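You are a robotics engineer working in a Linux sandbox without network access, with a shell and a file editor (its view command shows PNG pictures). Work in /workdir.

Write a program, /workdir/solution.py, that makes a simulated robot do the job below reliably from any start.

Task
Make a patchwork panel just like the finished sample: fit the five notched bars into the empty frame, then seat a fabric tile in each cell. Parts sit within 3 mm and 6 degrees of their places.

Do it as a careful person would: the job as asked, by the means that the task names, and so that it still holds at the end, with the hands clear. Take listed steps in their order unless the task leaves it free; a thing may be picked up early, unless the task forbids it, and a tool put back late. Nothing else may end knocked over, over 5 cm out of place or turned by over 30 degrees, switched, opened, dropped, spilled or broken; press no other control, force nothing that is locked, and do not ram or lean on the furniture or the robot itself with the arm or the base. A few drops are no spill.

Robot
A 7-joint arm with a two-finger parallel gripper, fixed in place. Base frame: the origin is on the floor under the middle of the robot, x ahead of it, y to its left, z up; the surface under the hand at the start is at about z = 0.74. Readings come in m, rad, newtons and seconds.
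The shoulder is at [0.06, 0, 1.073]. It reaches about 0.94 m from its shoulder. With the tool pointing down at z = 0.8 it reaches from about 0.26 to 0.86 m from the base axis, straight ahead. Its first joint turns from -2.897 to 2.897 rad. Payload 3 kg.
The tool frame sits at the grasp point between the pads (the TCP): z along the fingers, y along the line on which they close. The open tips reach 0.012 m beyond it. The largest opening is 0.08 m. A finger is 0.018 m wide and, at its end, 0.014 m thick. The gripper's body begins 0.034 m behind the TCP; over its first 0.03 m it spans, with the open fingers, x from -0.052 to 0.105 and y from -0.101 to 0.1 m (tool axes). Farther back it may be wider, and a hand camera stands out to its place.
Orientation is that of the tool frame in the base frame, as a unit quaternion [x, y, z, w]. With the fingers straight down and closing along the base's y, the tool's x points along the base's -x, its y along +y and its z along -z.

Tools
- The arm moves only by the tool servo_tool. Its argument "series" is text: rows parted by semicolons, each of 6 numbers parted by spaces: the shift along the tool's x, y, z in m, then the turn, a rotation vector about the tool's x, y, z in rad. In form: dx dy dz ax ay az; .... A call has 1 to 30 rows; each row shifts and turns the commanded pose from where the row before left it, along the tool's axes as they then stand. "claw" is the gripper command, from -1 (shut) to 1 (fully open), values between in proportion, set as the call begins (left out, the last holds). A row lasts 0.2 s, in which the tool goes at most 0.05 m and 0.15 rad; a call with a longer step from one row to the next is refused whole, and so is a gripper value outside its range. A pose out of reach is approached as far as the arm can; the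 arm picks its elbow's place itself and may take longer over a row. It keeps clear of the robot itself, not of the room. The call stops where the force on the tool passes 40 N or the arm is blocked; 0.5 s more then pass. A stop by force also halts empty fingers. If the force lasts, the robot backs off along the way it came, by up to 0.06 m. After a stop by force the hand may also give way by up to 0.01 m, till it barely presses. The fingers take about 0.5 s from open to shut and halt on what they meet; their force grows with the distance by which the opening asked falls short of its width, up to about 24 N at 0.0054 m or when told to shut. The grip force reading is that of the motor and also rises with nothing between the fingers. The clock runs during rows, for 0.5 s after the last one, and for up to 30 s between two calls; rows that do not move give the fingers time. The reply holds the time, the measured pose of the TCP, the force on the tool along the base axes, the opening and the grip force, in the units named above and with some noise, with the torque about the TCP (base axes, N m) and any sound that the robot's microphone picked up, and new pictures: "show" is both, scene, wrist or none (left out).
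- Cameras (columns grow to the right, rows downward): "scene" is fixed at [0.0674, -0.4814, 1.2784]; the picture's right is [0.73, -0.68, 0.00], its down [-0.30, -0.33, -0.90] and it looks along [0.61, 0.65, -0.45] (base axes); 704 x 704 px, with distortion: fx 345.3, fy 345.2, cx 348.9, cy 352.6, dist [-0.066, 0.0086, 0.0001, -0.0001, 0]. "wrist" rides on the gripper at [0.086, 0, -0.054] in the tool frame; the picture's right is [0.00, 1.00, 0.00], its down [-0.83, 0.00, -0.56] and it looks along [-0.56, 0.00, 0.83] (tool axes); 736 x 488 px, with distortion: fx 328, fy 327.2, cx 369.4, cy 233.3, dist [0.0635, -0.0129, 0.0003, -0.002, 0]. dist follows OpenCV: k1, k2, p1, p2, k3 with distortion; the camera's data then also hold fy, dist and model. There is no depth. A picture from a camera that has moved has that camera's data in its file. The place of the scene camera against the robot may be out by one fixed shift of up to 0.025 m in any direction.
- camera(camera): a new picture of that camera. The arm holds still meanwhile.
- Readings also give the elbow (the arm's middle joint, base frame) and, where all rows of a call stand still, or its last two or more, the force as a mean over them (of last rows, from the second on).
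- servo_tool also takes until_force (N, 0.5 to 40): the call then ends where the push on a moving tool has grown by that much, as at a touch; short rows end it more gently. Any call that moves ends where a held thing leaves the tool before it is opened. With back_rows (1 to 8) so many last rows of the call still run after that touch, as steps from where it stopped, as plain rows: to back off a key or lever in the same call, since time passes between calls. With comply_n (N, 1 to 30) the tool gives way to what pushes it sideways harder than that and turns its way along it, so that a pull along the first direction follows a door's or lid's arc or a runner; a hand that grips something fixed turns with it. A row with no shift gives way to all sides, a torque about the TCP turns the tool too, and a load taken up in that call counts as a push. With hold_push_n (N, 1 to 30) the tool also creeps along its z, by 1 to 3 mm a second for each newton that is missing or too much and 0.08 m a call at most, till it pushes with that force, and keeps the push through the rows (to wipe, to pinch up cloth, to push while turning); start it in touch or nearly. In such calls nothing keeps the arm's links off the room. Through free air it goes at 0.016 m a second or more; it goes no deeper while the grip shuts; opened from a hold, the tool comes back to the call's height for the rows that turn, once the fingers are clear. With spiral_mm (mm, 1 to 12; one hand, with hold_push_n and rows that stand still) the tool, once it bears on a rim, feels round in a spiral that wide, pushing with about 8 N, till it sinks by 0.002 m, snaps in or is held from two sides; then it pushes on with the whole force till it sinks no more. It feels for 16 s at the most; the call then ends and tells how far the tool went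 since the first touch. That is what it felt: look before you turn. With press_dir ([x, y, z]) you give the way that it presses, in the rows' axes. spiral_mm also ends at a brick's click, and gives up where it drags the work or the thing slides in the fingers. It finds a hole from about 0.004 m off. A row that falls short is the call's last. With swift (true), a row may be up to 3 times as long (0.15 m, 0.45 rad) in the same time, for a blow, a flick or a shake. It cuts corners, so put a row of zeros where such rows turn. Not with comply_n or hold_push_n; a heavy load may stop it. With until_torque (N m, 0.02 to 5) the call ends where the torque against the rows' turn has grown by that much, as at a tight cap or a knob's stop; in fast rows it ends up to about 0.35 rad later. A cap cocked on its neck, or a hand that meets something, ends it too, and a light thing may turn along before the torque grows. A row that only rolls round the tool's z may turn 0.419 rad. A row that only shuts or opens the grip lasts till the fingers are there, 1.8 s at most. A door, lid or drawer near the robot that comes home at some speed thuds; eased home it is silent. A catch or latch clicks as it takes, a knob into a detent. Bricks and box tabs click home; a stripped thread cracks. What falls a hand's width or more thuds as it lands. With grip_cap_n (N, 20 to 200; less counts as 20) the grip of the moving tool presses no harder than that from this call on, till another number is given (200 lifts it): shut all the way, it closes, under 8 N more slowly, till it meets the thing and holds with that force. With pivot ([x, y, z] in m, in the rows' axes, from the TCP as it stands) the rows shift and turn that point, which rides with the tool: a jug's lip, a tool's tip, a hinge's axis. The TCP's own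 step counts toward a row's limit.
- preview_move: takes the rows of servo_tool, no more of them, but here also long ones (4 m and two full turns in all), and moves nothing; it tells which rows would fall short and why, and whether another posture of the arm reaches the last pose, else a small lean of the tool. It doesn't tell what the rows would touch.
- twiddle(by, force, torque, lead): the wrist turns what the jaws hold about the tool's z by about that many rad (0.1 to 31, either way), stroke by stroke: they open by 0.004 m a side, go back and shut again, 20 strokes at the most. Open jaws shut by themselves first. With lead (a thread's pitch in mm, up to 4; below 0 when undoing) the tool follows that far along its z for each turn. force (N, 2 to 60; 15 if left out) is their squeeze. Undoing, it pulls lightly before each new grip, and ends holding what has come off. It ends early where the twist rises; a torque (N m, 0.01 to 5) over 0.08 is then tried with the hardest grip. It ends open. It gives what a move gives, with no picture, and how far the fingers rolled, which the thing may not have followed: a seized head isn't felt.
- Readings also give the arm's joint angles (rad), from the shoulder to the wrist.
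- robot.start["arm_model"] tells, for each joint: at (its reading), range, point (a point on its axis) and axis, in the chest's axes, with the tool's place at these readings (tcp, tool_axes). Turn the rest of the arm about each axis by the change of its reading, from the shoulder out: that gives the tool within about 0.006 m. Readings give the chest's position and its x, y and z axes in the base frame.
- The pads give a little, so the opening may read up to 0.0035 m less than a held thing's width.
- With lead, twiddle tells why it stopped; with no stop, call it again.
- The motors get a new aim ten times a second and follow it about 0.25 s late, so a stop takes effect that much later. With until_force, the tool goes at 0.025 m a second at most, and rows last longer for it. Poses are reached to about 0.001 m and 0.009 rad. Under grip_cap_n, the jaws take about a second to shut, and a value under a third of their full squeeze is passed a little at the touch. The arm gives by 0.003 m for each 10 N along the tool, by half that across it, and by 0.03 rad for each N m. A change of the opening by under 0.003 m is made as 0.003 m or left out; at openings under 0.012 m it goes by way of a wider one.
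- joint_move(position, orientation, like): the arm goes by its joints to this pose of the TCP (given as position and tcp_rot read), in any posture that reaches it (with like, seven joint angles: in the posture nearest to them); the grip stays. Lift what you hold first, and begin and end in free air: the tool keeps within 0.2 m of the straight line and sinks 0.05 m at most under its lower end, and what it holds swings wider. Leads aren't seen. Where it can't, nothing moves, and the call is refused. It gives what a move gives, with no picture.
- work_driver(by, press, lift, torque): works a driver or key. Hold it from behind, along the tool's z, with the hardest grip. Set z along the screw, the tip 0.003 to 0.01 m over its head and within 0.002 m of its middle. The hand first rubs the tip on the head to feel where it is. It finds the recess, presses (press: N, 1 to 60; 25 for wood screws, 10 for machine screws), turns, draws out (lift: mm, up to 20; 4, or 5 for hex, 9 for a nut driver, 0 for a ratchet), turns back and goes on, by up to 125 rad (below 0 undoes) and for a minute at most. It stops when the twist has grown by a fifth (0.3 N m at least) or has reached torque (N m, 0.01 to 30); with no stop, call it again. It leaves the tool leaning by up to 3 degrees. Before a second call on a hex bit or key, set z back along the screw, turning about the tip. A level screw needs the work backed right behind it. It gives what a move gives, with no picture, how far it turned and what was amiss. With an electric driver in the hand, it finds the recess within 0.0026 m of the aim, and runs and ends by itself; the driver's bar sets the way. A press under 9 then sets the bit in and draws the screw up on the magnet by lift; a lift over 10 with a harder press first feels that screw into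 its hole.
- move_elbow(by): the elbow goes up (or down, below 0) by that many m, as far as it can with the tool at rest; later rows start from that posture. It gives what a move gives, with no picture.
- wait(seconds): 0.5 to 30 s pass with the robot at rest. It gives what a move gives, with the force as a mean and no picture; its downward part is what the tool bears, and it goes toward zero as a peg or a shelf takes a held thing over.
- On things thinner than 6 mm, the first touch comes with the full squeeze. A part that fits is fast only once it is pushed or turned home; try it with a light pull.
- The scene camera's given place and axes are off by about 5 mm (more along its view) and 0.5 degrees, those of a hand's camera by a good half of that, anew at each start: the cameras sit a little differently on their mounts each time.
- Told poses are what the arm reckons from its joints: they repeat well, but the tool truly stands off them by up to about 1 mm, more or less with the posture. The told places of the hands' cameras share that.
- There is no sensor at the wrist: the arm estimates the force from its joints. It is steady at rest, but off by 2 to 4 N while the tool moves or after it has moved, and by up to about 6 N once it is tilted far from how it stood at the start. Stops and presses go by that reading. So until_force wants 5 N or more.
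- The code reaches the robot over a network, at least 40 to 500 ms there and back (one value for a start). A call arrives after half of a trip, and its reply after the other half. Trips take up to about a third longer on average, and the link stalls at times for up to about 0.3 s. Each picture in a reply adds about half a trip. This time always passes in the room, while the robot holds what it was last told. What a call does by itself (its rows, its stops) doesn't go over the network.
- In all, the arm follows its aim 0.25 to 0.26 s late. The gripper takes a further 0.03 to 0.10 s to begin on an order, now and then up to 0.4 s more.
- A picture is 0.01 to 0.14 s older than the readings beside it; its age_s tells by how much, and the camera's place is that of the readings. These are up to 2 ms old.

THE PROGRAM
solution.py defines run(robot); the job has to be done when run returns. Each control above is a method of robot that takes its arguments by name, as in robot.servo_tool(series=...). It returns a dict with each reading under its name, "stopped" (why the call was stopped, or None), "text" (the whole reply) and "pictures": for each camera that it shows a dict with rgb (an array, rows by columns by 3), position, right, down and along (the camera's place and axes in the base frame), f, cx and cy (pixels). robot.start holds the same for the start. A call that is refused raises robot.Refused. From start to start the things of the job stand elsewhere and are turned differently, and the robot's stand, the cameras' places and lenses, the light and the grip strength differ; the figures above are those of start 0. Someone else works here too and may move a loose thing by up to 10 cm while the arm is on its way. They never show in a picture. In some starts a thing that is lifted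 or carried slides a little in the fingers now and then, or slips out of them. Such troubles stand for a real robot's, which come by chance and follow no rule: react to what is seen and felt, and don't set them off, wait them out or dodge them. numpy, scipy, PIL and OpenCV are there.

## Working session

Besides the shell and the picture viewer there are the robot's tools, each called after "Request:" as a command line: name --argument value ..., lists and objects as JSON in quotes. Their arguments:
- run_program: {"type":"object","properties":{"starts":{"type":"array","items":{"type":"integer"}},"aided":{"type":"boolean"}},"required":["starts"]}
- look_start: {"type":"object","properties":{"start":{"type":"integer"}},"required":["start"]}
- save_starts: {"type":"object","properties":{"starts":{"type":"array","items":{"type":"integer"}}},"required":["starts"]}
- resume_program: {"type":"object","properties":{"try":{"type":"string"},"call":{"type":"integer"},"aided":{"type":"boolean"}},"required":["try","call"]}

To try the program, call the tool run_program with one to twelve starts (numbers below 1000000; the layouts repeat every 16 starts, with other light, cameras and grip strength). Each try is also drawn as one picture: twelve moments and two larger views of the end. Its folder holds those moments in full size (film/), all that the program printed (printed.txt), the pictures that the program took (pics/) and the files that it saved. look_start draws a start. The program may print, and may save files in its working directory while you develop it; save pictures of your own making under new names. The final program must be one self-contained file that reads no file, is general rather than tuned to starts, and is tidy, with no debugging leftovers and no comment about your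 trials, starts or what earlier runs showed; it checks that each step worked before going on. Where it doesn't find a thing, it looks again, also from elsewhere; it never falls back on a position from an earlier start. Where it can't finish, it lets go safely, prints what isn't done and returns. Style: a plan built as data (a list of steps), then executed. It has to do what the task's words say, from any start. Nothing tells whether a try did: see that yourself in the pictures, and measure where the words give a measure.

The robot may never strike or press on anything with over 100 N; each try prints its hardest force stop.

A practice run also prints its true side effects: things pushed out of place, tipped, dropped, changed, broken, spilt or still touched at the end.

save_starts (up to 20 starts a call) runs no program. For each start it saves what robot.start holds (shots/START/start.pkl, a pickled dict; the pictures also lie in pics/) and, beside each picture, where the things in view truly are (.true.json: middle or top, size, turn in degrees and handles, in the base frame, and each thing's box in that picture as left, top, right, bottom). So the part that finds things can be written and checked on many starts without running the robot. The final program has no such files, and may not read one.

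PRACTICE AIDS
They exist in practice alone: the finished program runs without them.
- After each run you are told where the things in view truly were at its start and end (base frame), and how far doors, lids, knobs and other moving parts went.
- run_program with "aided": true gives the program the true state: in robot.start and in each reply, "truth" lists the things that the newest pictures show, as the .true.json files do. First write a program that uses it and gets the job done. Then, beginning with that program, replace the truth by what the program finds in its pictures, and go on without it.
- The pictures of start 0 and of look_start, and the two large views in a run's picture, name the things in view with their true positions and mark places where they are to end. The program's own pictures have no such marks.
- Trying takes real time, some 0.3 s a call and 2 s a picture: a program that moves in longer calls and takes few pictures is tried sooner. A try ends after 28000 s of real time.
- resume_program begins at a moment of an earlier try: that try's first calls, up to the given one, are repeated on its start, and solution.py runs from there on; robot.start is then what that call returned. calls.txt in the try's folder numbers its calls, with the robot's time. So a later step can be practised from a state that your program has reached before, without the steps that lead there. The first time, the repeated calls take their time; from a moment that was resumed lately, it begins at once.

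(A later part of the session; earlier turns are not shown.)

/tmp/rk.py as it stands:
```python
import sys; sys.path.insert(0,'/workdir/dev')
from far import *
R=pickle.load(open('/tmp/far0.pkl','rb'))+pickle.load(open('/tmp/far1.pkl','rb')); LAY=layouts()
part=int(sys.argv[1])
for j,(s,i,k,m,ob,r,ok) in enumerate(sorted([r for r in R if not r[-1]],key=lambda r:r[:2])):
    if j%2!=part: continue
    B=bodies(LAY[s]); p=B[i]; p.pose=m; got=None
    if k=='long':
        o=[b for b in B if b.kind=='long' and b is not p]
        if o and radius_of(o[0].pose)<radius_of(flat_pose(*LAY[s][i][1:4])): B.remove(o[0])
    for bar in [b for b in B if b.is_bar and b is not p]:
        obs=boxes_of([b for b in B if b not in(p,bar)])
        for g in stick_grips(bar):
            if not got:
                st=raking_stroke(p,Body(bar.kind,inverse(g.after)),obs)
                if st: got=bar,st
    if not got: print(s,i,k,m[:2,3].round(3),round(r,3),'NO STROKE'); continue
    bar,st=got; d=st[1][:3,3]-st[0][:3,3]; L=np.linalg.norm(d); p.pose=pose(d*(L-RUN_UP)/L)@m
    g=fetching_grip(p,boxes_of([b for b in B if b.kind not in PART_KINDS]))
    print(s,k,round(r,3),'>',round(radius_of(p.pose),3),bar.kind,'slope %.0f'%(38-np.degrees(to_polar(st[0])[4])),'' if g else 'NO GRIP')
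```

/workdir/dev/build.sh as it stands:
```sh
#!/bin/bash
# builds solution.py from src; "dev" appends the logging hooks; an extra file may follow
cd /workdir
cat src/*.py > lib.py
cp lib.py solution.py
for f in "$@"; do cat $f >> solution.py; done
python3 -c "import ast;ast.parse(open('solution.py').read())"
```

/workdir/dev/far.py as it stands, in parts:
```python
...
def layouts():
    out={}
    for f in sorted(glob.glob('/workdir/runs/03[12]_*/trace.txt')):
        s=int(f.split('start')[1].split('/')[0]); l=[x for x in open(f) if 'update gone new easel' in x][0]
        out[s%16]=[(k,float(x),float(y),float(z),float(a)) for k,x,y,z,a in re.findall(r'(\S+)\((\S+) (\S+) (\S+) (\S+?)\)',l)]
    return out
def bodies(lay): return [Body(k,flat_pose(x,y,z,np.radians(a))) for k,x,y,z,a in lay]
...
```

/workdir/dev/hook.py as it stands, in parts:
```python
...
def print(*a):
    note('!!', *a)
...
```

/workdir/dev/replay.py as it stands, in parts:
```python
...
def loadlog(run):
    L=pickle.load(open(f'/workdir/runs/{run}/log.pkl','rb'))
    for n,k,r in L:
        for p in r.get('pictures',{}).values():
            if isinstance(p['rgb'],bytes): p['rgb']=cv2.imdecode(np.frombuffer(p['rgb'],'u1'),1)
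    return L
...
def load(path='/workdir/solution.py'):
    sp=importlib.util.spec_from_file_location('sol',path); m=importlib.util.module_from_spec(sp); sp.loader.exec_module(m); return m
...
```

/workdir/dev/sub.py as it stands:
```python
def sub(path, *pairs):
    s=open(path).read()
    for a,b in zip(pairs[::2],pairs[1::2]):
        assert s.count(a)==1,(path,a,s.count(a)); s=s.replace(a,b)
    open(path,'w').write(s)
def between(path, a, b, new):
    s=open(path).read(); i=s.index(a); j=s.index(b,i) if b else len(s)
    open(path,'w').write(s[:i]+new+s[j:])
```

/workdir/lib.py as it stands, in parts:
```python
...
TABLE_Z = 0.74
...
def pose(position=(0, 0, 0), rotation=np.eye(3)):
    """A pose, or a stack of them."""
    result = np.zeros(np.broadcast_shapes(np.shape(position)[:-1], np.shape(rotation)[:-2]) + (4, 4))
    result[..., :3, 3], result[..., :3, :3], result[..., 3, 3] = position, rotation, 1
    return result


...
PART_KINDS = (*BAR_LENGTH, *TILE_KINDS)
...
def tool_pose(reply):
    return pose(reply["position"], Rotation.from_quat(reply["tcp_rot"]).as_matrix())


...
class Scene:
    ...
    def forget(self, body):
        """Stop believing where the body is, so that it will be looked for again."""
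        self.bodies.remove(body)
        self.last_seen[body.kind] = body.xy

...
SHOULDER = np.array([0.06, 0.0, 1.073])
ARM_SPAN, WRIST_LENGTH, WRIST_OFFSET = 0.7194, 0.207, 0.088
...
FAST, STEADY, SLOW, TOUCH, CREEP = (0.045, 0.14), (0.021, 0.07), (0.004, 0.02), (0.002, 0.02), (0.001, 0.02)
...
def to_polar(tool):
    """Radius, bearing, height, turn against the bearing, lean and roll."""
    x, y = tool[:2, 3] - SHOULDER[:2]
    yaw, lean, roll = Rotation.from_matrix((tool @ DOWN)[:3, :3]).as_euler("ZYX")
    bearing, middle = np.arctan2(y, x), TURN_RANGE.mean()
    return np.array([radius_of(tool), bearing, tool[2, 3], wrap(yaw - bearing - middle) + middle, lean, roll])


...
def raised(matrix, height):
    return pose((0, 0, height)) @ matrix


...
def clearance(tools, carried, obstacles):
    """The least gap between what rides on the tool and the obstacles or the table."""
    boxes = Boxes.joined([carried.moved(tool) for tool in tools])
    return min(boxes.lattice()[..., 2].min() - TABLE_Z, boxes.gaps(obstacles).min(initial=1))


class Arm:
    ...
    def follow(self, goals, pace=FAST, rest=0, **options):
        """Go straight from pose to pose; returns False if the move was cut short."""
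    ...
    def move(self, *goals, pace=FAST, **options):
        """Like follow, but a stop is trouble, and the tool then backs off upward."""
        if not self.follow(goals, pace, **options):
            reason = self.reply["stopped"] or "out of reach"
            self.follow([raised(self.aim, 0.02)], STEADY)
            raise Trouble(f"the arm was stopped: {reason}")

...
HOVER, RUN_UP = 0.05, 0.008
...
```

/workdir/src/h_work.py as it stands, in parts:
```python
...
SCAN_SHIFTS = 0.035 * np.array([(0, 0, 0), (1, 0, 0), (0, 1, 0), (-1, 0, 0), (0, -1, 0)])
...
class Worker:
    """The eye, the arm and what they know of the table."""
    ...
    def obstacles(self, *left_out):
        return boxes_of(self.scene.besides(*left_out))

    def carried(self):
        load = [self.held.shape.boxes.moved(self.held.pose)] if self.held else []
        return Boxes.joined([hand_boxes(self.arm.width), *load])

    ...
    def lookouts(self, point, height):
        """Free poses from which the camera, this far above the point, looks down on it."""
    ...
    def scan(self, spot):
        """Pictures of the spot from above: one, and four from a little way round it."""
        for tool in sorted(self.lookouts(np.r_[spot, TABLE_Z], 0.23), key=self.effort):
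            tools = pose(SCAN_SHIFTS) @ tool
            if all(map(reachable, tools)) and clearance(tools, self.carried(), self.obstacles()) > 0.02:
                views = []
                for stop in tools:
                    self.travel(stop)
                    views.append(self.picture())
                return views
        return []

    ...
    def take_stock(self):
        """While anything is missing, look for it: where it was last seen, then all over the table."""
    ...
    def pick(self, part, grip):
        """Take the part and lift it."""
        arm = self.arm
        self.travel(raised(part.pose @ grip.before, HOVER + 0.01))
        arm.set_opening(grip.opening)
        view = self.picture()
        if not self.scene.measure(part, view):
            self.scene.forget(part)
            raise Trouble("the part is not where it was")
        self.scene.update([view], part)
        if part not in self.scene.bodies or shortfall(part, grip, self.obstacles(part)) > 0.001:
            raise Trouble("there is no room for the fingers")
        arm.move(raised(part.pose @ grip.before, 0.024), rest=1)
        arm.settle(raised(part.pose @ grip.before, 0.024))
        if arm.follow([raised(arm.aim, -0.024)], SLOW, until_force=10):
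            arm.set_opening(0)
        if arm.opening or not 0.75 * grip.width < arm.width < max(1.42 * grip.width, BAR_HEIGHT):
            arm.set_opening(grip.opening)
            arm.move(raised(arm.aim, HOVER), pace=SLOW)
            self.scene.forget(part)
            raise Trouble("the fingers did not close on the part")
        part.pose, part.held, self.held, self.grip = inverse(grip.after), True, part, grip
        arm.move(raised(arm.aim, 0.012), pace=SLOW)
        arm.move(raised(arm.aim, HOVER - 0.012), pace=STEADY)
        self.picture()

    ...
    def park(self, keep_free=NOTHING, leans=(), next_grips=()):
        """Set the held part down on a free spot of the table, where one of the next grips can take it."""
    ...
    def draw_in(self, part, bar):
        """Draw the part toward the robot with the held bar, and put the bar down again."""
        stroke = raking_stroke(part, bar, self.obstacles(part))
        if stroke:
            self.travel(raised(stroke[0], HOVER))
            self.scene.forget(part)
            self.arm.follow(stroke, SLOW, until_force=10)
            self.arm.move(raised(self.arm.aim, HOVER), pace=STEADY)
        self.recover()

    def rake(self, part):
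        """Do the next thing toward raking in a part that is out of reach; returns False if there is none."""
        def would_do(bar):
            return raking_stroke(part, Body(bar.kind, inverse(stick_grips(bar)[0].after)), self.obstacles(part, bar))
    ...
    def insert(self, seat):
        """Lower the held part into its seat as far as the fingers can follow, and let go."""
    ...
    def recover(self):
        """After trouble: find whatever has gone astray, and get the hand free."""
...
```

View /tmp/a.png

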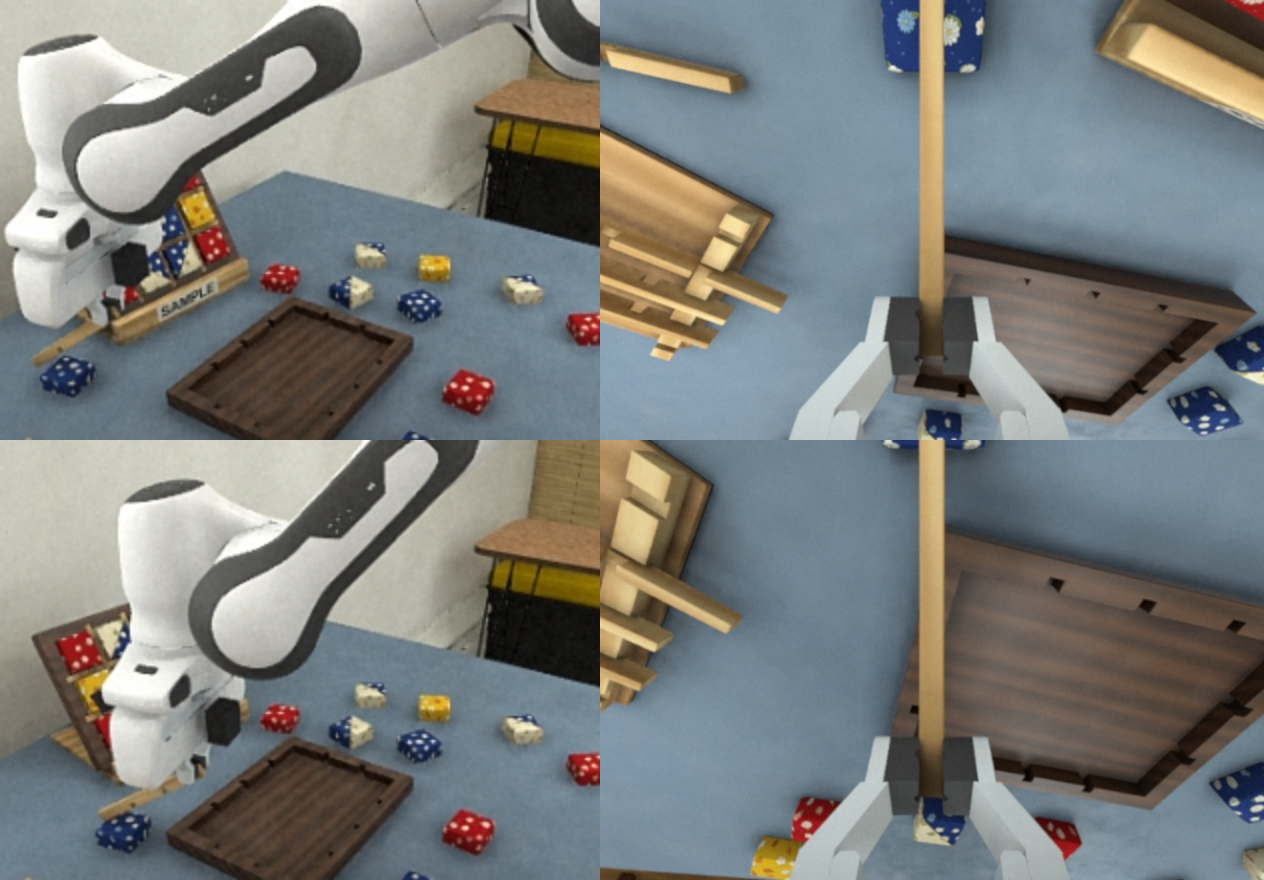

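```bash
cd /workdir && cat > /tmp/e.py <<'E'
import sys; sys.path.insert(0,'/workdir/dev')
from sub import *
sub('src/h_work.py','''            self.scene.forget(part)
            self.arm.follow(stroke, SLOW, until_force=10)
            self.arm.move(raised(self.arm.aim, HOVER), pace=STEADY)
        self.recover()
''','''            self.arm.follow(stroke, SLOW, until_force=10)
            part.pose = pose(self.arm.aim[:3, 3] - stroke[0][:3, 3]) @ part.pose
            self.scene.forget(part)
            self.arm.move(raised(self.arm.aim, HOVER), pace=STEADY)
        self.park()
        self.take_stock()
''')
E
python3 /tmp/e.py; dev/build.sh dev/hook.py; cat > /tmp/lk.py <<'E'
import sys; sys.path.insert(0,'/workdir/dev')
from far import *
import types
st=pickle.load(open(sorted(glob.glob('/workdir/shots/*/start.pkl'))[0],'rb'))
w=Worker(types.SimpleNamespace(start=st)); w.scene.bodies=[b for b in bodies(layouts()[4]) if b.kind not in PART_KINDS]
for y in (-.3,.33):
  for r in np.arange(.8,1.02,.02):
    spot=np.array([.06+np.sqrt(r*r-y*y),y])
    n=sum(all(map(reachable,pose(SCAN_SHIFTS)@t)) and clearance(pose(SCAN_SHIFTS)@t,w.carried(),w.obstacles())>.02 for t in w.lookouts(np.r_[spot,TABLE_Z],.23))
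    print(y,round(r,2),n)
E
python3 /tmp/lk.py | tr '\n' ';'; sed -i 's/if o and radius_of(o\[0\].pose)<radius_of(flat_pose(\*LAY\[s\]\[i\]\[1:4\])): B.remove/if o and radius_of(o[0].pose)<radius_of(flat_pose(*LAY[s][i][1:4]))<.796: B.remove/' /tmp/rk.py; (python3 /tmp/rk.py 0 > /tmp/rk0.txt &  python3 /tmp/rk.py 1 > /tmp/rk1.txt; wait); cat /tmp/rk0.txt /tmp/rk1.txt | grep "NO" | sort -n; cat /tmp/rk?.txt | wc -l
```

```text
-0.3 0.8 5;-0.3 0.82 4;-0.3 0.84 2;-0.3 0.86 2;-0.3 0.88 1;-0.3 0.9 1;-0.3 0.92 0;-0.3 0.94 0;-0.3 0.96 0;-0.3 0.98 0;-0.3 1.0 0;0.33 0.8 6;0.33 0.82 5;0.33 0.84 3;0.33 0.86 2;0.33 0.88 2;0.33 0.9 2;0.33 0.92 0;0.33 0.94 0;0.33 0.96 0;0.33 0.98 0;0.33 1.0 0;0 19 blue [ 0.946 -0.113] 0.893 NO STROKE
6 7 long [0.849 0.429] 0.899 NO STROKE
6 long 0.923 > 0.901 long slope 36 NO GRIP
6 long 0.94 > 0.878 long slope 36 NO GRIP
6 long 0.943 > 0.891 long slope 36 NO GRIP
6 long 0.968 > 0.901 long slope 30 NO GRIP
7 7 long [0.905 0.496] 0.979 NO STROKE
8 18 blue [ 0.912 -0.185] 0.872 NO STROKE
8 18 blue [ 0.951 -0.304] 0.941 NO STROKE
9 7 long [0.894 0.306] 0.888 NO STROKE
9 long 0.915 > 0.896 long slope 36 NO GRIP
9 long 0.916 > 0.874 long slope 36 NO GRIP
9 long 0.918 > 0.877 long slope 36 NO GRIP
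10 3 long [0.91  0.355] 0.921 NO STROKE
10 3 long [0.911 0.34 ] 0.916 NO STROKE
10 3 long [0.913 0.372] 0.93 NO STROKE
10 3 long [0.921 0.318] 0.918 NO STROKE
10 4 long [0.902 0.308] 0.896 NO STROKE
10 4 long [0.904 0.297] 0.895 NO STROKE
10 4 long [0.911 0.257] 0.889 NO STROKE
10 4 long [0.913 0.299] 0.904 NO STROKE
10 4 long [0.914 0.321] 0.912 NO STROKE
10 4 long [0.916 0.354] 0.927 NO STROKE
10 4 long [0.921 0.31 ] 0.915 NO STROKE
10 4 long [0.922 0.31 ] 0.916 NO STROKE
10 long 0.923 > 0.908 long slope 36 NO GRIP
10 long 0.925 > 0.903 long slope 36 NO GRIP
10 long 0.945 > 0.908 long slope 30 NO GRIP
10 long 0.953 > 0.923 long slope 30 NO GRIP
79
```

```bash
cd /workdir && cat > /tmp/e.py <<'E'
import sys; sys.path.insert(0,'/workdir/dev')
from sub import *
sub('src/h_work.py','''        """Pictures of the spot from above: one, and four from a little way round it."""
        for tool in sorted(self.lookouts(np.r_[spot, TABLE_Z], 0.23), key=self.effort):
''','''        """Pictures from as nearly above the spot as the arm gets: one, and four from a little way round it."""
        point = np.r_[spot * min(1, 0.92 / np.linalg.norm(spot)), TABLE_Z]
        for tool in sorted(self.lookouts(point, 0.23), key=self.effort):
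''')
E
python3 /tmp/e.py; dev/build.sh dev/hook.py; cp -r src bak/src_039; cat dev/sum.sh; cat src/e_stray.py
```

```text
#!/bin/bash
# dev/sum.sh RUNNUMBER [n]: troubles of each try
for d in /workdir/runs/$1_*; do echo "== $(basename $d) $(grep -c ' fit ' $d/trace.txt) fits, chaos $(grep -c CHAOS $d/trace.txt), astray $(grep -c 'astray True' $d/trace.txt), tumble $(grep -c ' tumble' $d/trace.txt), stand $(grep -c ' stand_up' $d/trace.txt), survey $(grep -c ' survey' $d/trace.txt), $(tail -1 $d/trace.txt)"; grep -E '!! ' $d/trace.txt | grep -v -E 'Traceback|chaos' | sed 's/; the commanded.*//; s/the arm was stopped: //; s/ tile in row /-/; s/, column /,/' | cut -c1-120 | head -${2:-6}; done
# ---------------------------------------------------- parts that have fallen

LEAST_POINTS = 150


def relief(views, spot):
    """Points on what stands round the spot, found by sweeping a plane upward.

    The first view is the middle one; of two opposite views the better match
    counts, since a point may be hidden from one of them.
    """
    def picture(view, points):
        pixels = np.float32(view.project(points)).reshape(len(steps), len(steps), 2)
        return cv2.remap(np.log(view.image + 20), pixels, None, cv2.INTER_LINEAR)

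    def on_rays(heights):
        return ground + (eye - ground) * np.reshape(heights, (-1, 1)) / (eye[2] - TABLE_Z)

    steps, heights = np.arange(-0.18, 0.18, 0.0012), np.arange(0, 0.085, 0.0015)
    ground, eye = grid(spot[0] + steps, spot[1] + steps, [TABLE_Z]), views[0].camera[:3, 3]
    reference, costs = picture(views[0], ground), []
    for height in heights:
        differences = [picture(view, on_rays(height)) - reference for view in views[1:]]
        errors = [cv2.blur(abs(change - 0.7 * cv2.blur(change, (9, 9))).sum(2), (5, 5)) for change in differences]
        costs.append((np.minimum(errors[0], errors[2]) + np.minimum(errors[1], errors[3])).ravel())
    costs = np.array(costs)
    best, materials = costs.argmin(0), views[0].sample(views[0].materials(NOTHING), ground)
    rival = np.where(abs(heights[:, None] - heights[best]) > 0.007, costs, np.inf).min(0)
    sure = (costs.min(0) < 0.7 * rival) & (materials != TABLE) & (materials != HIDDEN)
    return on_rays(heights[best])[sure]


def bar_guesses(bar, points):
    """Poses for the bar's middle on the line that runs through the most points, at any roll."""
    length, random = bar.size[0], np.random.default_rng(0)
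    lines = [np.linalg.norm(np.cross(points - a, unit(b - a)), axis=1) < 0.008
             for a, b in random.choice(points, (300, 2))]
    points = points[max(lines, key=lambda line: line.sum() * (not line.all()))]
    middle = points.mean(0)
    along = np.linalg.svd(points - middle, full_matrices=False)[2][0]
    across = unit(np.cross(UP, along))
    low, high = np.percentile((points - middle) @ along, (0.5, 99.5))
    places = [(low + high) / 2] if abs(high - low - length) < 0.02 else [low + length / 2, high - length / 2]
    return [pose(middle + place * along - 0.004 * UP, np.c_[along, across, np.cross(along, across)]) @ rolled(roll)
            for place in places for roll in np.radians(range(0, 360, 30))]


def tile_guesses(tile, points, eye):
    """Poses for the tile's middle that lay its surface through the densest clump of points, top toward the eye."""
    block, points = Boxes.spanning(np.outer(tile.size, (-0.5, 0.5))), points[::1 + len(points) // 1000]
    points = points[max((np.linalg.norm(points - point, axis=1) < 0.045 for point in points), key=np.sum)]
    found, kept = [], []
    for turn in Rotation.from_euler("ZY", grid(range(0, 360, 30), (10, 50, 80)), degrees=True).as_matrix():
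        start = pose(np.median(points, 0) - 0.6 * UP * (abs(turn[2]) @ block.half[0]), turn)
        fit = least_squares(lambda twist: block.moved(start @ twist_pose(twist)).distances(points), np.zeros(6),
                            x_scale=np.repeat((0.01, 0.3), 3), loss="cauchy", f_scale=0.0015, max_nfev=25)
        found.append((fit.cost, start @ twist_pose(fit.x)))
    for _, matrix in sorted(found, key=lambda item: item[0]):
        if all(abs(block.moved(other).distances(block.moved(matrix).lattice()[0])).max() > 0.004 for other in kept):
            kept.append(matrix if apply(inverse(matrix), eye)[2] > 0 else matrix @ rolled(np.pi))
    return kept[:8]


def locate(kind, points, views, screens):
    """A part of this kind that explains the points and the pictures, however it lies, or None."""
    points = points[(screens.distances(points) > 0.005) & (points[:, 2] > TABLE_Z + 0.004)]
    if len(points) < LEAST_POINTS:
        return None
    part, rated = Body(kind, np.eye(4)), []
    spans = np.array([0.015, 0.004, 0.004, 0.25, 0.03, 0.03] if part.is_bar else [0.003] * 3 + [0.07] * 3)
    for guess in bar_guesses(part, points) if part.is_bar else tile_guesses(part, points, views[0].camera[:3, 3]):
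        part.pose = guess @ inverse(part.middle)
        evidence = search_pose(part, views, screens, spans)
        share, explained = refine_pose(part, views, screens, spans), np.sum(boxes_of([part]).distances(points) < 0.004)
        if evidence > 0 and share > 0.65 and explained > LEAST_POINTS:
            rated.append((explained * share ** 3 * evidence ** 0.6, part.pose))
    if not rated:
        return None
    part.pose = max(rated, key=lambda item: item[0])[1]
    if not part.is_bar:
        top, part.pose = read_tile(part.pose, views)
        part.kind = top or kind
        if not top:
            part.pose = part.pose @ part.middle @ rolled(np.pi) @ inverse(part.middle)
    return part
```

Request:
run_program --starts '[100,101,102,103,104,105,106,107]'

```text
start 100: the program ran to its end; ended at 1100 s after 572 calls; force stops 0; side effects: none; picture: runs/039_start100/film.png
truly, at the start (base frame, m): empty panel frame middle [0.66, 0.02, 0.752], turned -90.0 degrees; long lattice bar middle [0.795, 0.319, 0.762], turned -98.0 degrees; long lattice bar middle [0.86, 0.335, 0.747], turned 63.0 degrees; short lattice bar middle [0.715, 0.33, 0.762], turned -98.0 degrees; short lattice bar middle [0.676, 0.336, 0.762], turned -98.0 degrees; short lattice bar middle [0.636, 0.341, 0.762], turned -98.0 degrees; red fabric tile middle [0.362, -0.209, 0.752], turned -74.0 degrees; two-colour fabric tile middle [0.819, -0.421, 0.752], turned 26.0 degrees; two-colour fabric tile middle [0.657, -0.346, 0.752], turned -5.0 degrees; red fabric tile middle [0.544, -0.367, 0.752], turned -160.0 degrees; yellow fabric tile middle [0.421, 0.236, 0.752], turned -83.0 degrees; blue fabric tile middle [0.49, 0.011, 0.752], turned -77.0 degrees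; blue fabric tile middle [0.574, 0.512, 0.752], turned -82.0 degrees; yellow fabric tile middle [0.441, -0.151, 0.752], turned -30.0 degrees; red fabric tile middle [0.62, -0.157, 0.752], turned -48.0 degrees; two-colour fabric tile middle [0.643, -0.26, 0.752], turned 128.0 degrees
truly, at the end (base frame, m):

start 101: the program ran to its end; ended at 868 s after 538 calls; force stops 0; side effects: none; picture: runs/039_start101/film.png
truly, at the start (base frame, m): empty panel frame middle [0.664, 0.088, 0.752], turned -96.0 degrees; long lattice bar middle [0.817, 0.423, 0.747], turned 100.0 degrees; long lattice bar middle [0.697, 0.356, 0.762], turned -116.0 degrees; short lattice bar middle [0.661, 0.374, 0.762], turned -116.0 degrees; short lattice bar middle [0.625, 0.392, 0.762], turned -116.0 degrees; short lattice bar middle [0.589, 0.41, 0.762], turned -116.0 degrees; red fabric tile middle [0.694, -0.194, 0.752], turned 1.0 degrees; two-colour fabric tile middle [0.843, -0.251, 0.752], turned 165.0 degrees; two-colour fabric tile middle [0.764, -0.128, 0.752], turned 6.0 degrees; red fabric tile middle [0.603, -0.303, 0.752], turned -107.0 degrees; yellow fabric tile middle [0.488, 0.407, 0.752], turned 70.0 degrees; blue fabric tile middle [0.669, -0.428, 0.752], turned 91.0 degrees; blue fabric tile middle [0.453, 0.049, 0.752], turned -85.0 degrees; yellow fabric tile middle [0.298, -0.22, 0.752], turned 159.0 degrees; red fabric tile middle [0.475, -0.098, 0.752], turned -156.0 degrees; two-colour fabric tile middle [0.456, -0.31, 0.752], turned 101.0 degrees
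truly, at the end (base frame, m):

start 102: the program ran to its end; ended at 1007 s after 512 calls; force stops 0; side effects: none; picture: runs/039_start102/film.png
truly, at the start (base frame, m): empty panel frame middle [0.566, 0.033, 0.752], turned 176.0 degrees; long lattice bar middle [0.859, 0.367, 0.747], turned -74.0 degrees; long lattice bar middle [0.758, 0.367, 0.762], turned -104.0 degrees; short lattice bar middle [0.719, 0.377, 0.762], turned -104.0 degrees; short lattice bar middle [0.68, 0.386, 0.762], turned -104.0 degrees; short lattice bar middle [0.642, 0.396, 0.762], turned -104.0 degrees; red fabric tile middle [0.487, -0.261, 0.752], turned -138.0 degrees; two-colour fabric tile middle [0.661, -0.142, 0.752], turned -81.0 degrees; two-colour fabric tile middle [0.573, -0.326, 0.752], turned -147.0 degrees; red fabric tile middle [0.671, -0.382, 0.752], turned -2.0 degrees; yellow fabric tile middle [0.77, 0.085, 0.752], turned -123.0 degrees; blue fabric tile middle [0.846, -0.208, 0.752], turned -7.0 degrees; blue fabric tile middle [0.68, 0.542, 0.752], turned 25.0 degrees; yellow fabric tile middle [0.7, -0.298, 0.752], turned -95.0 degrees; red fabric tile middle [0.504, -0.15, 0.752], turned -98.0 degrees; two-colour fabric tile middle [0.682, -0.216, 0.752], turned -68.0 degrees
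truly, at the end (base frame, m): empty panel frame middle [0.566, 0.033, 0.752], turned 176.0 degrees; long lattice bar middle [0.564, 0.005, 0.757], turned 176.0 degrees; long lattice bar middle [0.568, 0.062, 0.757], turned 176.0 degrees; short lattice bar middle [0.623, 0.029, 0.757], turned -94.0 degrees; short lattice bar middle [0.566, 0.033, 0.757], turned -94.0 degrees; short lattice bar middle [0.509, 0.038, 0.757], turned -94.0 degrees; red fabric tile middle [0.485, 0.097, 0.762], turned -94.0 degrees; two-colour fabric tile middle [0.598, 0.089, 0.762], turned -4.0 degrees; two-colour fabric tile middle [0.59, -0.026, 0.762], turned -94.0 degrees; red fabric tile middle [0.647, -0.03, 0.762], turned -4.0 degrees; yellow fabric tile middle [0.651, 0.027, 0.762], turned -94.0 degrees; blue fabric tile middle [0.594, 0.031, 0.762], turned -5.0 degrees; blue fabric tile middle [0.537, 0.035, 0.762], turned -5.0 degrees; yellow fabric tile middle [0.48, 0.039, 0.762], turned 176.0 degrees; red fabric tile middle [0.476, -0.017, 0.762], turned -94.0 degrees; two-colour fabric tile middle [0.533, -0.022, 0.762], turned 176.0 degrees

start 103: the program ran to its end; ended at 822 s after 511 calls; force stops 0; side effects: none; picture: runs/039_start103/film.png
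truly, at the start (base frame, m): empty panel frame middle [0.634, 0.091, 0.752], turned 90.0 degrees; long lattice bar middle [0.809, 0.472, 0.747], turned 91.0 degrees; long lattice bar middle [0.697, 0.436, 0.762], turned -115.0 degrees; short lattice bar middle [0.661, 0.453, 0.762], turned -115.0 degrees; short lattice bar middle [0.624, 0.469, 0.762], turned -115.0 degrees; short lattice bar middle [0.588, 0.486, 0.762], turned -115.0 degrees; red fabric tile middle [0.434, 0.013, 0.752], turned 178.0 degrees; two-colour fabric tile middle [0.675, -0.108, 0.752], turned 164.0 degrees; two-colour fabric tile middle [0.438, 0.145, 0.752], turned 90.0 degrees; red fabric tile middle [0.789, -0.083, 0.752], turned 17.0 degrees; yellow fabric tile middle [0.316, 0.315, 0.752], turned -99.0 degrees; blue fabric tile middle [0.571, -0.128, 0.752], turned -28.0 degrees; blue fabric tile middle [0.87, 0.256, 0.752], turned 103.0 degrees; yellow fabric tile middle [0.601, -0.242, 0.752], turned 26.0 degrees; red fabric tile middle [0.343, -0.202, 0.752], turned -144.0 degrees; two-colour fabric tile middle [0.46, -0.255, 0.752], turned 41.0 degrees
truly, at the end (base frame, m):

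start 104: the program ran to its end; ended at 257 s after 111 calls; force stops 0; side effects: none; picture: runs/039_start104/film.png
truly, at the start (base frame, m): empty panel frame middle [0.634, -0.057, 0.752], turned -91.0 degrees; long lattice bar middle [0.826, 0.26, 0.747], turned -89.0 degrees; long lattice bar middle [0.719, 0.207, 0.762], turned -88.0 degrees; short lattice bar middle [0.679, 0.205, 0.762], turned -88.0 degrees; short lattice bar middle [0.639, 0.204, 0.762], turned -88.0 degrees; short lattice bar middle [0.599, 0.202, 0.762], turned -88.0 degrees; red fabric tile middle [0.407, -0.39, 0.752], turned -41.0 degrees; two-colour fabric tile middle [0.771, -0.431, 0.752], turned 175.0 degrees; two-colour fabric tile middle [0.412, -0.109, 0.752], turned -95.0 degrees; red fabric tile middle [0.64, -0.322, 0.752], turned 104.0 degrees; yellow fabric tile middle [0.424, 0.171, 0.752], turned 70.0 degrees; blue fabric tile middle [0.899, -0.239, 0.752], turned 146.0 degrees; blue fabric tile middle [0.485, 0.349, 0.752], turned -106.0 degrees; yellow fabric tile middle [0.747, -0.277, 0.752], turned -158.0 degrees; red fabric tile middle [0.562, -0.385, 0.752], turned -23.0 degrees; two-colour fabric tile middle [0.385, -0.203, 0.752], turned -81.0 degrees
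truly, at the end (base frame, m): empty panel frame middle [0.634, -0.057, 0.752], turned -91.0 degrees; long lattice bar middle [0.411, 0.356, 0.747], turned -89.0 degrees; long lattice bar middle [0.719, 0.207, 0.762], turned -88.0 degrees; short lattice bar middle [0.679, 0.205, 0.762], turned -88.0 degrees; short lattice bar middle [0.639, 0.204, 0.762], turned -88.0 degrees; short lattice bar middle [0.599, 0.202, 0.762], turned -88.0 degrees; red fabric tile middle [0.407, -0.39, 0.752], turned -41.0 degrees; two-colour fabric tile middle [0.588, -0.246, 0.752], turned 175.0 degrees; two-colour fabric tile middle [0.412, -0.109, 0.752], turned -95.0 degrees; red fabric tile middle [0.64, -0.322, 0.752], turned 104.0 degrees; yellow fabric tile middle [0.424, 0.171, 0.752], turned 70.0 degrees; blue fabric tile middle [0.485, -0.251, 0.752], turned 133.0 degrees; blue fabric tile middle [0.485, 0.349, 0.752], turned -106.0 degrees; yellow fabric tile middle [0.747, -0.277, 0.752], turned -158.0 degrees; red fabric tile middle [0.562, -0.385, 0.752], turned -23.0 degrees; two-colour fabric tile middle [0.385, -0.203, 0.752], turned -81.0 degrees

start 105: the program ran to its end; ended at 896 s after 529 calls; force stops 0; side effects: none; picture: runs/039_start105/film.png
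truly, at the start (base frame, m): empty panel frame middle [0.681, -0.055, 0.752], turned -7.0 degrees; long lattice bar middle [0.834, 0.212, 0.762], turned -97.0 degrees; long lattice bar middle [0.899, 0.249, 0.747], turned -88.0 degrees; short lattice bar middle [0.755, 0.221, 0.762], turned -97.0 degrees; short lattice bar middle [0.715, 0.226, 0.762], turned -97.0 degrees; short lattice bar middle [0.676, 0.231, 0.762], turned -97.0 degrees; red fabric tile middle [0.809, -0.253, 0.752], turned -141.0 degrees; two-colour fabric tile middle [0.713, -0.232, 0.752], turned 110.0 degrees; two-colour fabric tile middle [0.426, -0.387, 0.752], turned 135.0 degrees; red fabric tile middle [0.436, -0.162, 0.752], turned -69.0 degrees; yellow fabric tile middle [0.595, 0.375, 0.752], turned 140.0 degrees; blue fabric tile middle [0.475, -0.086, 0.752], turned 0.0 degrees; blue fabric tile middle [0.34, 0.209, 0.752], turned -155.0 degrees; yellow fabric tile middle [0.659, -0.368, 0.752], turned -17.0 degrees; red fabric tile middle [0.754, -0.363, 0.752], turned -79.0 degrees; two-colour fabric tile middle [0.622, -0.255, 0.752], turned -119.0 degrees
truly, at the end (base frame, m):

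start 106: the program ran to its end; ended at 928 s after 596 calls; force stops 0; side effects: none; picture: runs/039_start106/film.png
truly, at the start (base frame, m): empty panel frame middle [0.675, -0.016, 0.752], turned -175.0 degrees; long lattice bar middle [0.867, 0.306, 0.762], turned -100.0 degrees; long lattice bar middle [0.828, 0.314, 0.762], turned -100.0 degrees; short lattice bar middle [0.789, 0.321, 0.762], turned -100.0 degrees; short lattice bar middle [0.749, 0.328, 0.762], turned -100.0 degrees; short lattice bar middle [0.71, 0.335, 0.762], turned -100.0 degrees; red fabric tile middle [0.442, 0.104, 0.752], turned -161.0 degrees; two-colour fabric tile middle [0.347, -0.257, 0.752], turned 85.0 degrees; two-colour fabric tile middle [0.873, -0.251, 0.752], turned -29.0 degrees; red fabric tile middle [0.52, -0.232, 0.752], turned -160.0 degrees; yellow fabric tile middle [0.451, 0.324, 0.752], turned -159.0 degrees; blue fabric tile middle [0.624, -0.425, 0.752], turned -123.0 degrees; blue fabric tile middle [0.619, 0.518, 0.752], turned 30.0 degrees; yellow fabric tile middle [0.695, -0.188, 0.752], turned -5.0 degrees; red fabric tile middle [0.487, -0.392, 0.752], turned 127.0 degrees; two-colour fabric tile middle [0.777, -0.222, 0.752], turned 40.0 degrees
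truly, at the end (base frame, m):

start 107: the program ran to its end; ended at 862 s after 528 calls; force stops 0; side effects: none; picture: runs/039_start107/film.png
truly, at the start (base frame, m): empty panel frame middle [0.673, 0.105, 0.752], turned 15.0 degrees; long lattice bar middle [0.849, 0.364, 0.747], turned -125.0 degrees; long lattice bar middle [0.433, 0.26, 0.747], turned 1.0 degrees; short lattice bar middle [0.691, 0.37, 0.762], turned -90.0 degrees; short lattice bar middle [0.651, 0.37, 0.762], turned -90.0 degrees; short lattice bar middle [0.611, 0.37, 0.762], turned -90.0 degrees; red fabric tile middle [0.438, -0.071, 0.752], turned -139.0 degrees; two-colour fabric tile middle [0.792, -0.215, 0.752], turned 97.0 degrees; two-colour fabric tile middle [0.699, -0.417, 0.752], turned 147.0 degrees; red fabric tile middle [0.713, -0.165, 0.752], turned 142.0 degrees; yellow fabric tile middle [0.448, 0.32, 0.752], turned -58.0 degrees; blue fabric tile middle [0.635, -0.143, 0.752], turned 5.0 degrees; blue fabric tile middle [0.417, 0.188, 0.752], turned 101.0 degrees; yellow fabric tile middle [0.444, -0.238, 0.752], turned 95.0 degrees; red fabric tile middle [0.598, -0.254, 0.752], turned -150.0 degrees; two-colour fabric tile middle [0.863, -0.304, 0.752], turned 0.0 degrees
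truly, at the end (base frame, m):
```

```bash
cd /workdir && dev/sum.sh 039 4; grep -v "sight\|lower\|let_go\|measure_held" runs/039_start104/trace.txt | sed -n 4,45p | cut -c1-170
```

```text
== 039_start100 18 fits, chaos 0, astray 0, tumble 0, stand 0, survey 1,  572 END clock 1099.7 cpu 42
 344 !! two-colour-1,2: the fingers did not close on the part
 572 !! The panel is finished.
== 039_start101 18 fits, chaos 0, astray 0, tumble 0, stand 0, survey 1,  538 END clock 868.2 cpu 39
 331 !! two-colour-3,2: stopped in row 2: the held thing left the tool
 538 !! The panel is finished.
== 039_start102 17 fits, chaos 0, astray 0, tumble 0, stand 0, survey 1,  512 END clock 1006.6 cpu 45
 512 !! The panel is finished.
== 039_start103 17 fits, chaos 0, astray 0, tumble 0, stand 0, survey 1,  511 END clock 821.8 cpu 30
 511 !! The panel is finished.
== 039_start104 0 fits, chaos 0, astray 0, tumble 0, stand 0, survey 1,  111 END clock 256.9 cpu 50
  84 !! gathering far parts: out of reach
  86 !! gathering far parts: out of reach
  88 !! gathering far parts: out of reach
  90 !! gathering far parts: out of reach
== 039_start105 18 fits, chaos 0, astray 0, tumble 0, stand 0, survey 1,  529 END clock 896.1 cpu 39
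 196 !! red-1,1: the part is not where it was
 529 !! The panel is finished.
== 039_start106 18 fits, chaos 0, astray 0, tumble 0, stand 0, survey 1,  596 END clock 928.4 cpu 57
 129 !! long bar 2: the fingers did not close on the part
 596 !! The panel is finished.
== 039_start107 17 fits, chaos 0, astray 0, tumble 0, stand 0, survey 1,  528 END clock 861.9 cpu 38
 528 !! The panel is finished.
  30 take_stock
  30 gather
  30  move_aside long(0.825 0.260 0.740 -90)
  30   pick long(0.825 0.260 0.740 -90) grip([ 2. -0. 17.] o24 ypr[-180.   -4.   -2.])
  40   park
  49  move_aside two-colour(0.769 -0.430 0.740 -5)
  49   pick two-colour(0.769 -0.430 0.740 -5) grip([-1.  0. 19.] o64 ypr[  0. -12.   0.])
  61   park
  68  move_aside blue(0.898 -0.239 0.740 -34)
  68   pick blue(0.898 -0.239 0.740 -34) grip([ 8. -7. 24.] o80 ypr[-154.   34.   -6.])
  79   park
  84 !! gathering far parts: the arm was stopped: out of reach
  84 recover
  84  take_stock
  84  park
  86 !! gathering far parts: the arm was stopped: out of reach
  86 recover
  86  take_stock
  86  park
  88 !! gathering far parts: the arm was stopped: out of reach
  88 recover
  88  take_stock
  88  park
  90 !! gathering far parts: the arm was stopped: out of reach
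  90 recover
  90  take_stock
  90  park
  92 !! gathering far parts: the arm was stopped: out of reach
  92 recover
  92  take_stock
  92  park
  94 !! gathering far parts: the arm was stopped: out of reach
  94 recover
  94  take_stock
  94  park
  96 !! gathering far parts: the arm was stopped: out of reach
  96 recover
  96  take_stock
  96  park
  98 !! gathering far parts: the arm was stopped: out of reach
  98 recover
  98  take_stock
```

```bash
cd /workdir && cat dev/data.py | head -40; python3 - <<'E'
import sys; sys.path.insert(0,'dev')
from data import *
L=loadlog('039_start104')
for i in list(range(78,90))+[108,109,110,111]:
    n,k,r=L[i]; print(i,n,len(k.get('series','').split(';')),{a:b for a,b in k.items() if a!='series'},np.round(np.degrees(to_polar(tool_pose(r)))/[57.296,1,57.296,1,1,1],3),r['joint angles'], r['text'][:0])
print(L[83][2]['text'][:700])
E
```

```text
import sys,glob,pickle; sys.path.insert(0,'/workdir')
from lib import *
np.set_printoptions(precision=4,suppress=True,linewidth=170)
PAL=np.array([(255,0,255),(110,130,150),(70,40,30),(0,170,0),(240,240,220),(220,0,0),(240,200,0),(0,0,200)],'u1')
def survey(s):
    L=pickle.load(open(glob.glob(f'/workdir/runs/00[67]_start{s}/log.pkl')[0],'rb')); T={}
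    for r in L:
        for t in r.get('truth',[]): T[(t['name'],tuple(t['centre']))]=t
    eye=Eye(L[0]); V=[View(r,eye) for r in L[1:] if 'wrist' in r['pictures']]
    eye.learn_tint(V[1:])
    return eye,V,list(T.values())
def tile_images(ims,cols,name='/tmp/a.png',sc=1):
    ims=[cv2.resize(i,None,fx=sc,fy=sc,interpolation=cv2.INTER_AREA) if sc!=1 else i for i in ims]
    h=max(i.shape[0] for i in ims);w=max(i.shape[1] for i in ims)
    m=np.zeros(((len(ims)+cols-1)//cols*h,cols*w,3),'u1')
    for k,i in enumerate(ims): m[k//cols*h:k//cols*h+i.shape[0],k%cols*w:k%cols*w+i.shape[1]]=i
    cv2.imwrite(name,m[...,::-1])

NONE=Boxes.spanning([])
def logviews(run):
    L=pickle.load(open(f'/workdir/runs/{run}/log.pkl','rb')); eye=Eye(L[0])
    return eye,{i:View(r,eye) for i,r in enumerate(L) if 'wrist' in r['pictures']},L
def overlay(view,bodies,screens=NONE,sc=1,gamma=0.7,crop=None):
    im=(255*(np.asarray(view.picture['rgb'])/255.)**gamma).astype('u1')
    im=cv2.resize(im,None,fx=sc,fy=sc,interpolation=cv2.INTER_CUBIC)
    P=[]
    for b in bodies:
        others=Boxes.joined([screens]+[o.shape.boxes.moved(o.pose_in(view)) for o in bodies if o is not b])
        t=Trace(b,[view],others,lambda j:2); t.pixels=visible_edges(b,view,others)[1]; o,f=t.nearest_edges(); P.append(t.pixels)
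        for p,oo,ff in zip(t.pixels,o,f):
            q=(p+0.5)*sc-0.5
            cv2.circle(im,(int(q[0]*16),int(q[1]*16)),14,(0,255,0) if ff and abs(oo)<1 else (255,0,255),-1,cv2.LINE_AA,4)
    if crop is not None:
        P=np.concatenate(P)*sc
        if len(P):
            lo=np.maximum(P.min(0)-crop,0).astype(int); hi=(P.max(0)+crop).astype(int); im=im[lo[1]:hi[1],lo[0]:hi[0]]
    return im
def show(m): 
    t=pose_twist(m); return 'xyz %s rot(mrad) %s'%(np.round(t[:3]*1000,2),np.round(t[3:]*1000,1))

78 servo_tool 2 {} [  0.876 -16.477   0.815 187.828  34.205  -6.632] [-0.534, 1.328, 0.443, 0.874, -0.25, 0.442, -3.365] 
79 servo_tool 1 {'show': 'wrist'} [  0.877 -16.456   0.815 187.808  34.205  -6.632] [-0.532, 1.328, 0.443, 0.874, -0.25, 0.442, -3.365] 
80 servo_tool 19 {} [  0.876 -16.45    0.89  187.812  34.096  -6.62 ] [-0.567, 1.162, 0.459, 0.995, -0.253, 0.49, -3.325] 
81 servo_tool 29 {} [  0.494 -30.508   0.817 172.127  33.928  -6.566] [-0.642, 0.457, 0.079, 2.662, -0.058, -0.578, -3.033] 
82 servo_tool 1 {'show': 'wrist'} [  0.494 -30.508   0.817 172.127  33.928  -6.566] [-0.642, 0.457, 0.079, 2.662, -0.058, -0.576, -3.033] 
83 servo_tool 2 {} [  0.494 -30.508   0.817 172.127  33.928  -6.566] [-0.642, 0.457, 0.079, 2.662, -0.058, -0.576, -3.033] 
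84 servo_tool 1 {} [  0.494 -30.494   0.837 172.158  33.899  -6.546] [-0.646, 0.384, 0.079, 2.686, -0.068, -0.527, -3.018] 
85 servo_tool 6 {} [  0.502 -30.925   0.819 174.499  34.725  -3.316] [-0.564, 0.464, 0.024, 2.641, 0.009, -0.574, -3.079] 
86 servo_tool 1 {} [  0.502 -30.944   0.839 174.518  34.725  -3.316] [-0.56, 0.389, 0.019, 2.667, 0.003, -0.524, -3.072] 
87 servo_tool 6 {} [  0.503 -30.958   0.821 174.197  34.947  -3.879] [-0.569, 0.459, 0.021, 2.642, -0.016, -0.572, -3.058] 
88 servo_tool 1 {} [  0.503 -30.919   0.841 174.158  34.947  -3.879] [-0.565, 0.386, 0.016, 2.667, -0.023, -0.522, -3.051] 
89 servo_tool 6 {} [  0.503 -30.85    0.819 174.517  34.946  -3.363] [-0.543, 0.463, 0.002, 2.641, -0.01, -0.572, -3.058] 
108 servo_tool 1 {} [  0.503 -30.989   0.838 174.41   34.893  -3.671] [-0.579, 0.396, 0.035, 2.662, -0.002, -0.529, -3.074] 
109 servo_tool 25 {'until_force': 8} [  0.504 -30.948   0.808 174.63   33.971  -3.28 ] [-0.553, 0.497, 0.009, 2.62, -0.007, -0.572, -3.063] 
110 servo_tool 2 {'claw': 0.6699999999999999} [  0.504 -30.94    0.808 174.477  33.818  -3.4  ] [-0.555, 0.496, 0.01, 2.618, -0.009, -0.567, -3.061] 
111 servo_tool 4 {} [  0.504 -30.931   0.889 174.467  33.818  -3.4  ] [-0.543, 0.202, -0.009, 2.702, -0.038, -0.356, -3.033] 
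clock: 216.3
position: [0.4858, -0.2509, 0.8175]
tcp_rot: [0.907, -0.298, 0.293, 0.044]
force: [1.3, 1.1, -0.6]
torque: [-0.08, -0.21, -0.02]
gripper_width: 0.0508
gripper_force: 39.2
joint angles: [-0.642, 0.457, 0.079, 2.662, -0.058, -0.576, -3.033]
elbow: [0.2351, -0.1231, 1.32]
out of reach, approached as far as the arm can: row 1 (row 1: joint 6 at its end (1 is at the shoulder); short by 0.02 m and 0.017 rad)
joints allow a turn about the tool's z of: [5.236, -0.873]
chest position: [0.0002, -0.0002, 1.073]
chest axes: [[1.0, 0.0, 0.0], [0.0, 1.0, 0.0], [0.0, 0.0, 1.0]]
```

```bash
cd /workdir && cat > /tmp/j6.py <<'E'
import sys; sys.path.insert(0,'dev')
from data import *
import os
def bend(tool):
    along=tool[:3,2]; wrist=tool[:3,3]-WRIST_LENGTH*along-SHOULDER
    a,c=wrist@along,np.linalg.norm(np.cross(wrist,along))-WRIST_OFFSET; D=np.hypot(a,c); L1,L2=.3266,.3928
    return np.arctan2(c,a)-np.arccos(np.clip((L2**2+D*D-L1**2)/(2*L2*D),-1,1))
rows=[]; seen=set()
for f in sorted(glob.glob('runs/03[2-9]_*/log.pkl'))+sorted(glob.glob('runs/02[89]_*/log.pkl')):
    L=pickle.load(open(f,'rb'))
    if not rows: print([j['range'] for j in L[0][2]['arm_model']['joints']] if 'joints' in L[0][2]['arm_model'] else L[0][2]['arm_model'])
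    for n,k,r in L:
        if 'position' not in r: continue
        rows.append([bend(tool_pose(r)),*r['joint angles']])
        if 'out of reach' in r['text']:
            t=[l for l in r['text'].split('\n') if 'out of reach' in l][0][50:110]
            if (f,t[-30:]) not in seen and '104' not in f: seen.add((f,t[-30:])); print(f,t)
R=np.array(rows); print(len(R)); print(R[:,1:].min(0),R[:,1:].max(0))
for lo in np.arange(-.7,1.6,.2):
    m=(R[:,6]>lo)&(R[:,6]<lo+.2); d=R[m,6]-R[m,0]
    if m.any(): print(round(lo,1),m.sum(),np.percentile(d,[0,5,50,95,100]))
E
python3 /tmp/j6.py
```

```text
{'at': [0.61401, -0.13317, 0.00105, 2.44538, -0.00035, 0.8306, 0.61558], 'range': [[-2.86234, 2.86234], [-1.72788, 1.72788], [-2.86234, 2.86234], [0.10472, 3.03687], [-2.86234, 2.86234], [-0.57596, 3.12414], [-3.64774, 2.07694]], 'point': [[0.06, 0.0, 0.0], [0.06, 0.0, 0.0], [0.0257, -0.0242, 0.3132], [0.0925, 0.023, 0.3242], [0.3693, 0.2185, 0.1257], [0.3693, 0.2185, 0.1257], [0.4411, 0.2692, 0.0186]], 'axis': [[0.0, 0.0, 1.0], [-0.5762, 0.8173, 0.0], [-0.1085, -0.0765, 0.9911], [-0.577, 0.8168, -0.0001], [0.6025, 0.4255, -0.6753], [-0.5771, 0.8167, -0.0003], [-0.0007, -0.0009, -1.0]], 'slides': [False, False, False, False, False, False, False], 'tcp': [0.4411, 0.2691, -0.0814], 'tool_axes': [[-1.0, 0.0004, 0.0007], [0.0004, 1.0, -0.0009], [-0.0007, -0.0009, -1.0]]}
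runs/032_start42/log.pkl w 1
runs/032_start43/log.pkl w 1
runs/032_start44/log.pkl w 1
runs/032_start45/log.pkl w 1
runs/032_start46/log.pkl w 1
runs/032_start47/log.pkl w 1
runs/032_start48/log.pkl w 1
runs/032_start49/log.pkl w 1
runs/033_start51/log.pkl w 1
runs/033_start54/log.pkl w 1
runs/033_start56/log.pkl w 1
runs/033_start63/log.pkl w 1
runs/034_start50/log.pkl w 1
runs/034_start52/log.pkl w 1
runs/034_start53/log.pkl w 1
runs/034_start58/log.pkl w 1
runs/034_start67/log.pkl w 1
runs/034_start79/log.pkl w 1
runs/035_start52/log.pkl w 1
runs/035_start55/log.pkl w 1
runs/035_start57/log.pkl w 1
runs/035_start59/log.pkl w 1
runs/035_start60/log.pkl w 1
runs/035_start68/log.pkl w 1
runs/036_start68/log.pkl w 1
runs/037_start68/log.pkl w 1
runs/038_start23/log.pkl w 1
runs/038_start24/log.pkl w 1
runs/038_start27/log.pkl w 1
runs/038_start68/log.pkl w 1
runs/039_start100/log.pkl w 1
runs/039_start101/log.pkl w 1
runs/039_start102/log.pkl w 1
runs/039_start103/log.pkl w 1
runs/039_start105/log.pkl w 1
runs/039_start106/log.pkl w 1
runs/039_start107/log.pkl w 1
runs/028_start25/log.pkl w 1
runs/028_start26/log.pkl w 1
runs/028_start27/log.pkl w 1
runs/029_start17/log.pkl w 1
runs/029_start23/log.pkl w 1
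runs/029_start29/log.pkl w 1
runs/029_start31/log.pkl w 1
22567
[-2.353 -0.712 -1.696  0.585 -2.855 -0.579 -3.653] [1.669 1.504 1.374 3.033 1.89  1.82  1.855]
-0.7 33 [-0.2154 -0.2145 -0.2124 -0.2098 -0.2086]
-0.5 29 [-0.2378 -0.2363 -0.2172 -0.2133 -0.2114]
-0.3 91 [-0.2652 -0.2194 -0.2118 -0.1874 -0.1851]
-0.1 304 [-0.2146 -0.2109 -0.1972 -0.1064  0.1842]
0.1 2994 [-0.2149 -0.2126 -0.207  -0.1401  0.7675]
0.3 4381 [-0.2157 -0.2126 -0.2041 -0.1501  1.1404]
0.5 7357 [-0.2154 -0.2123 -0.2022 -0.1459  1.2433]
0.7 4582 [-0.2156 -0.2123 -0.2034 -0.142   0.3803]
0.9 1590 [-0.2167 -0.2125 -0.202  -0.1493  0.0272]
1.1 501 [-0.2156 -0.2132 -0.2013 -0.1404 -0.0044]
1.3 628 [-0.2143 -0.2129 -0.2102 -0.1803 -0.1204]
1.5 50 [-0.2083 -0.2078 -0.1958 -0.1765 -0.1614]
```

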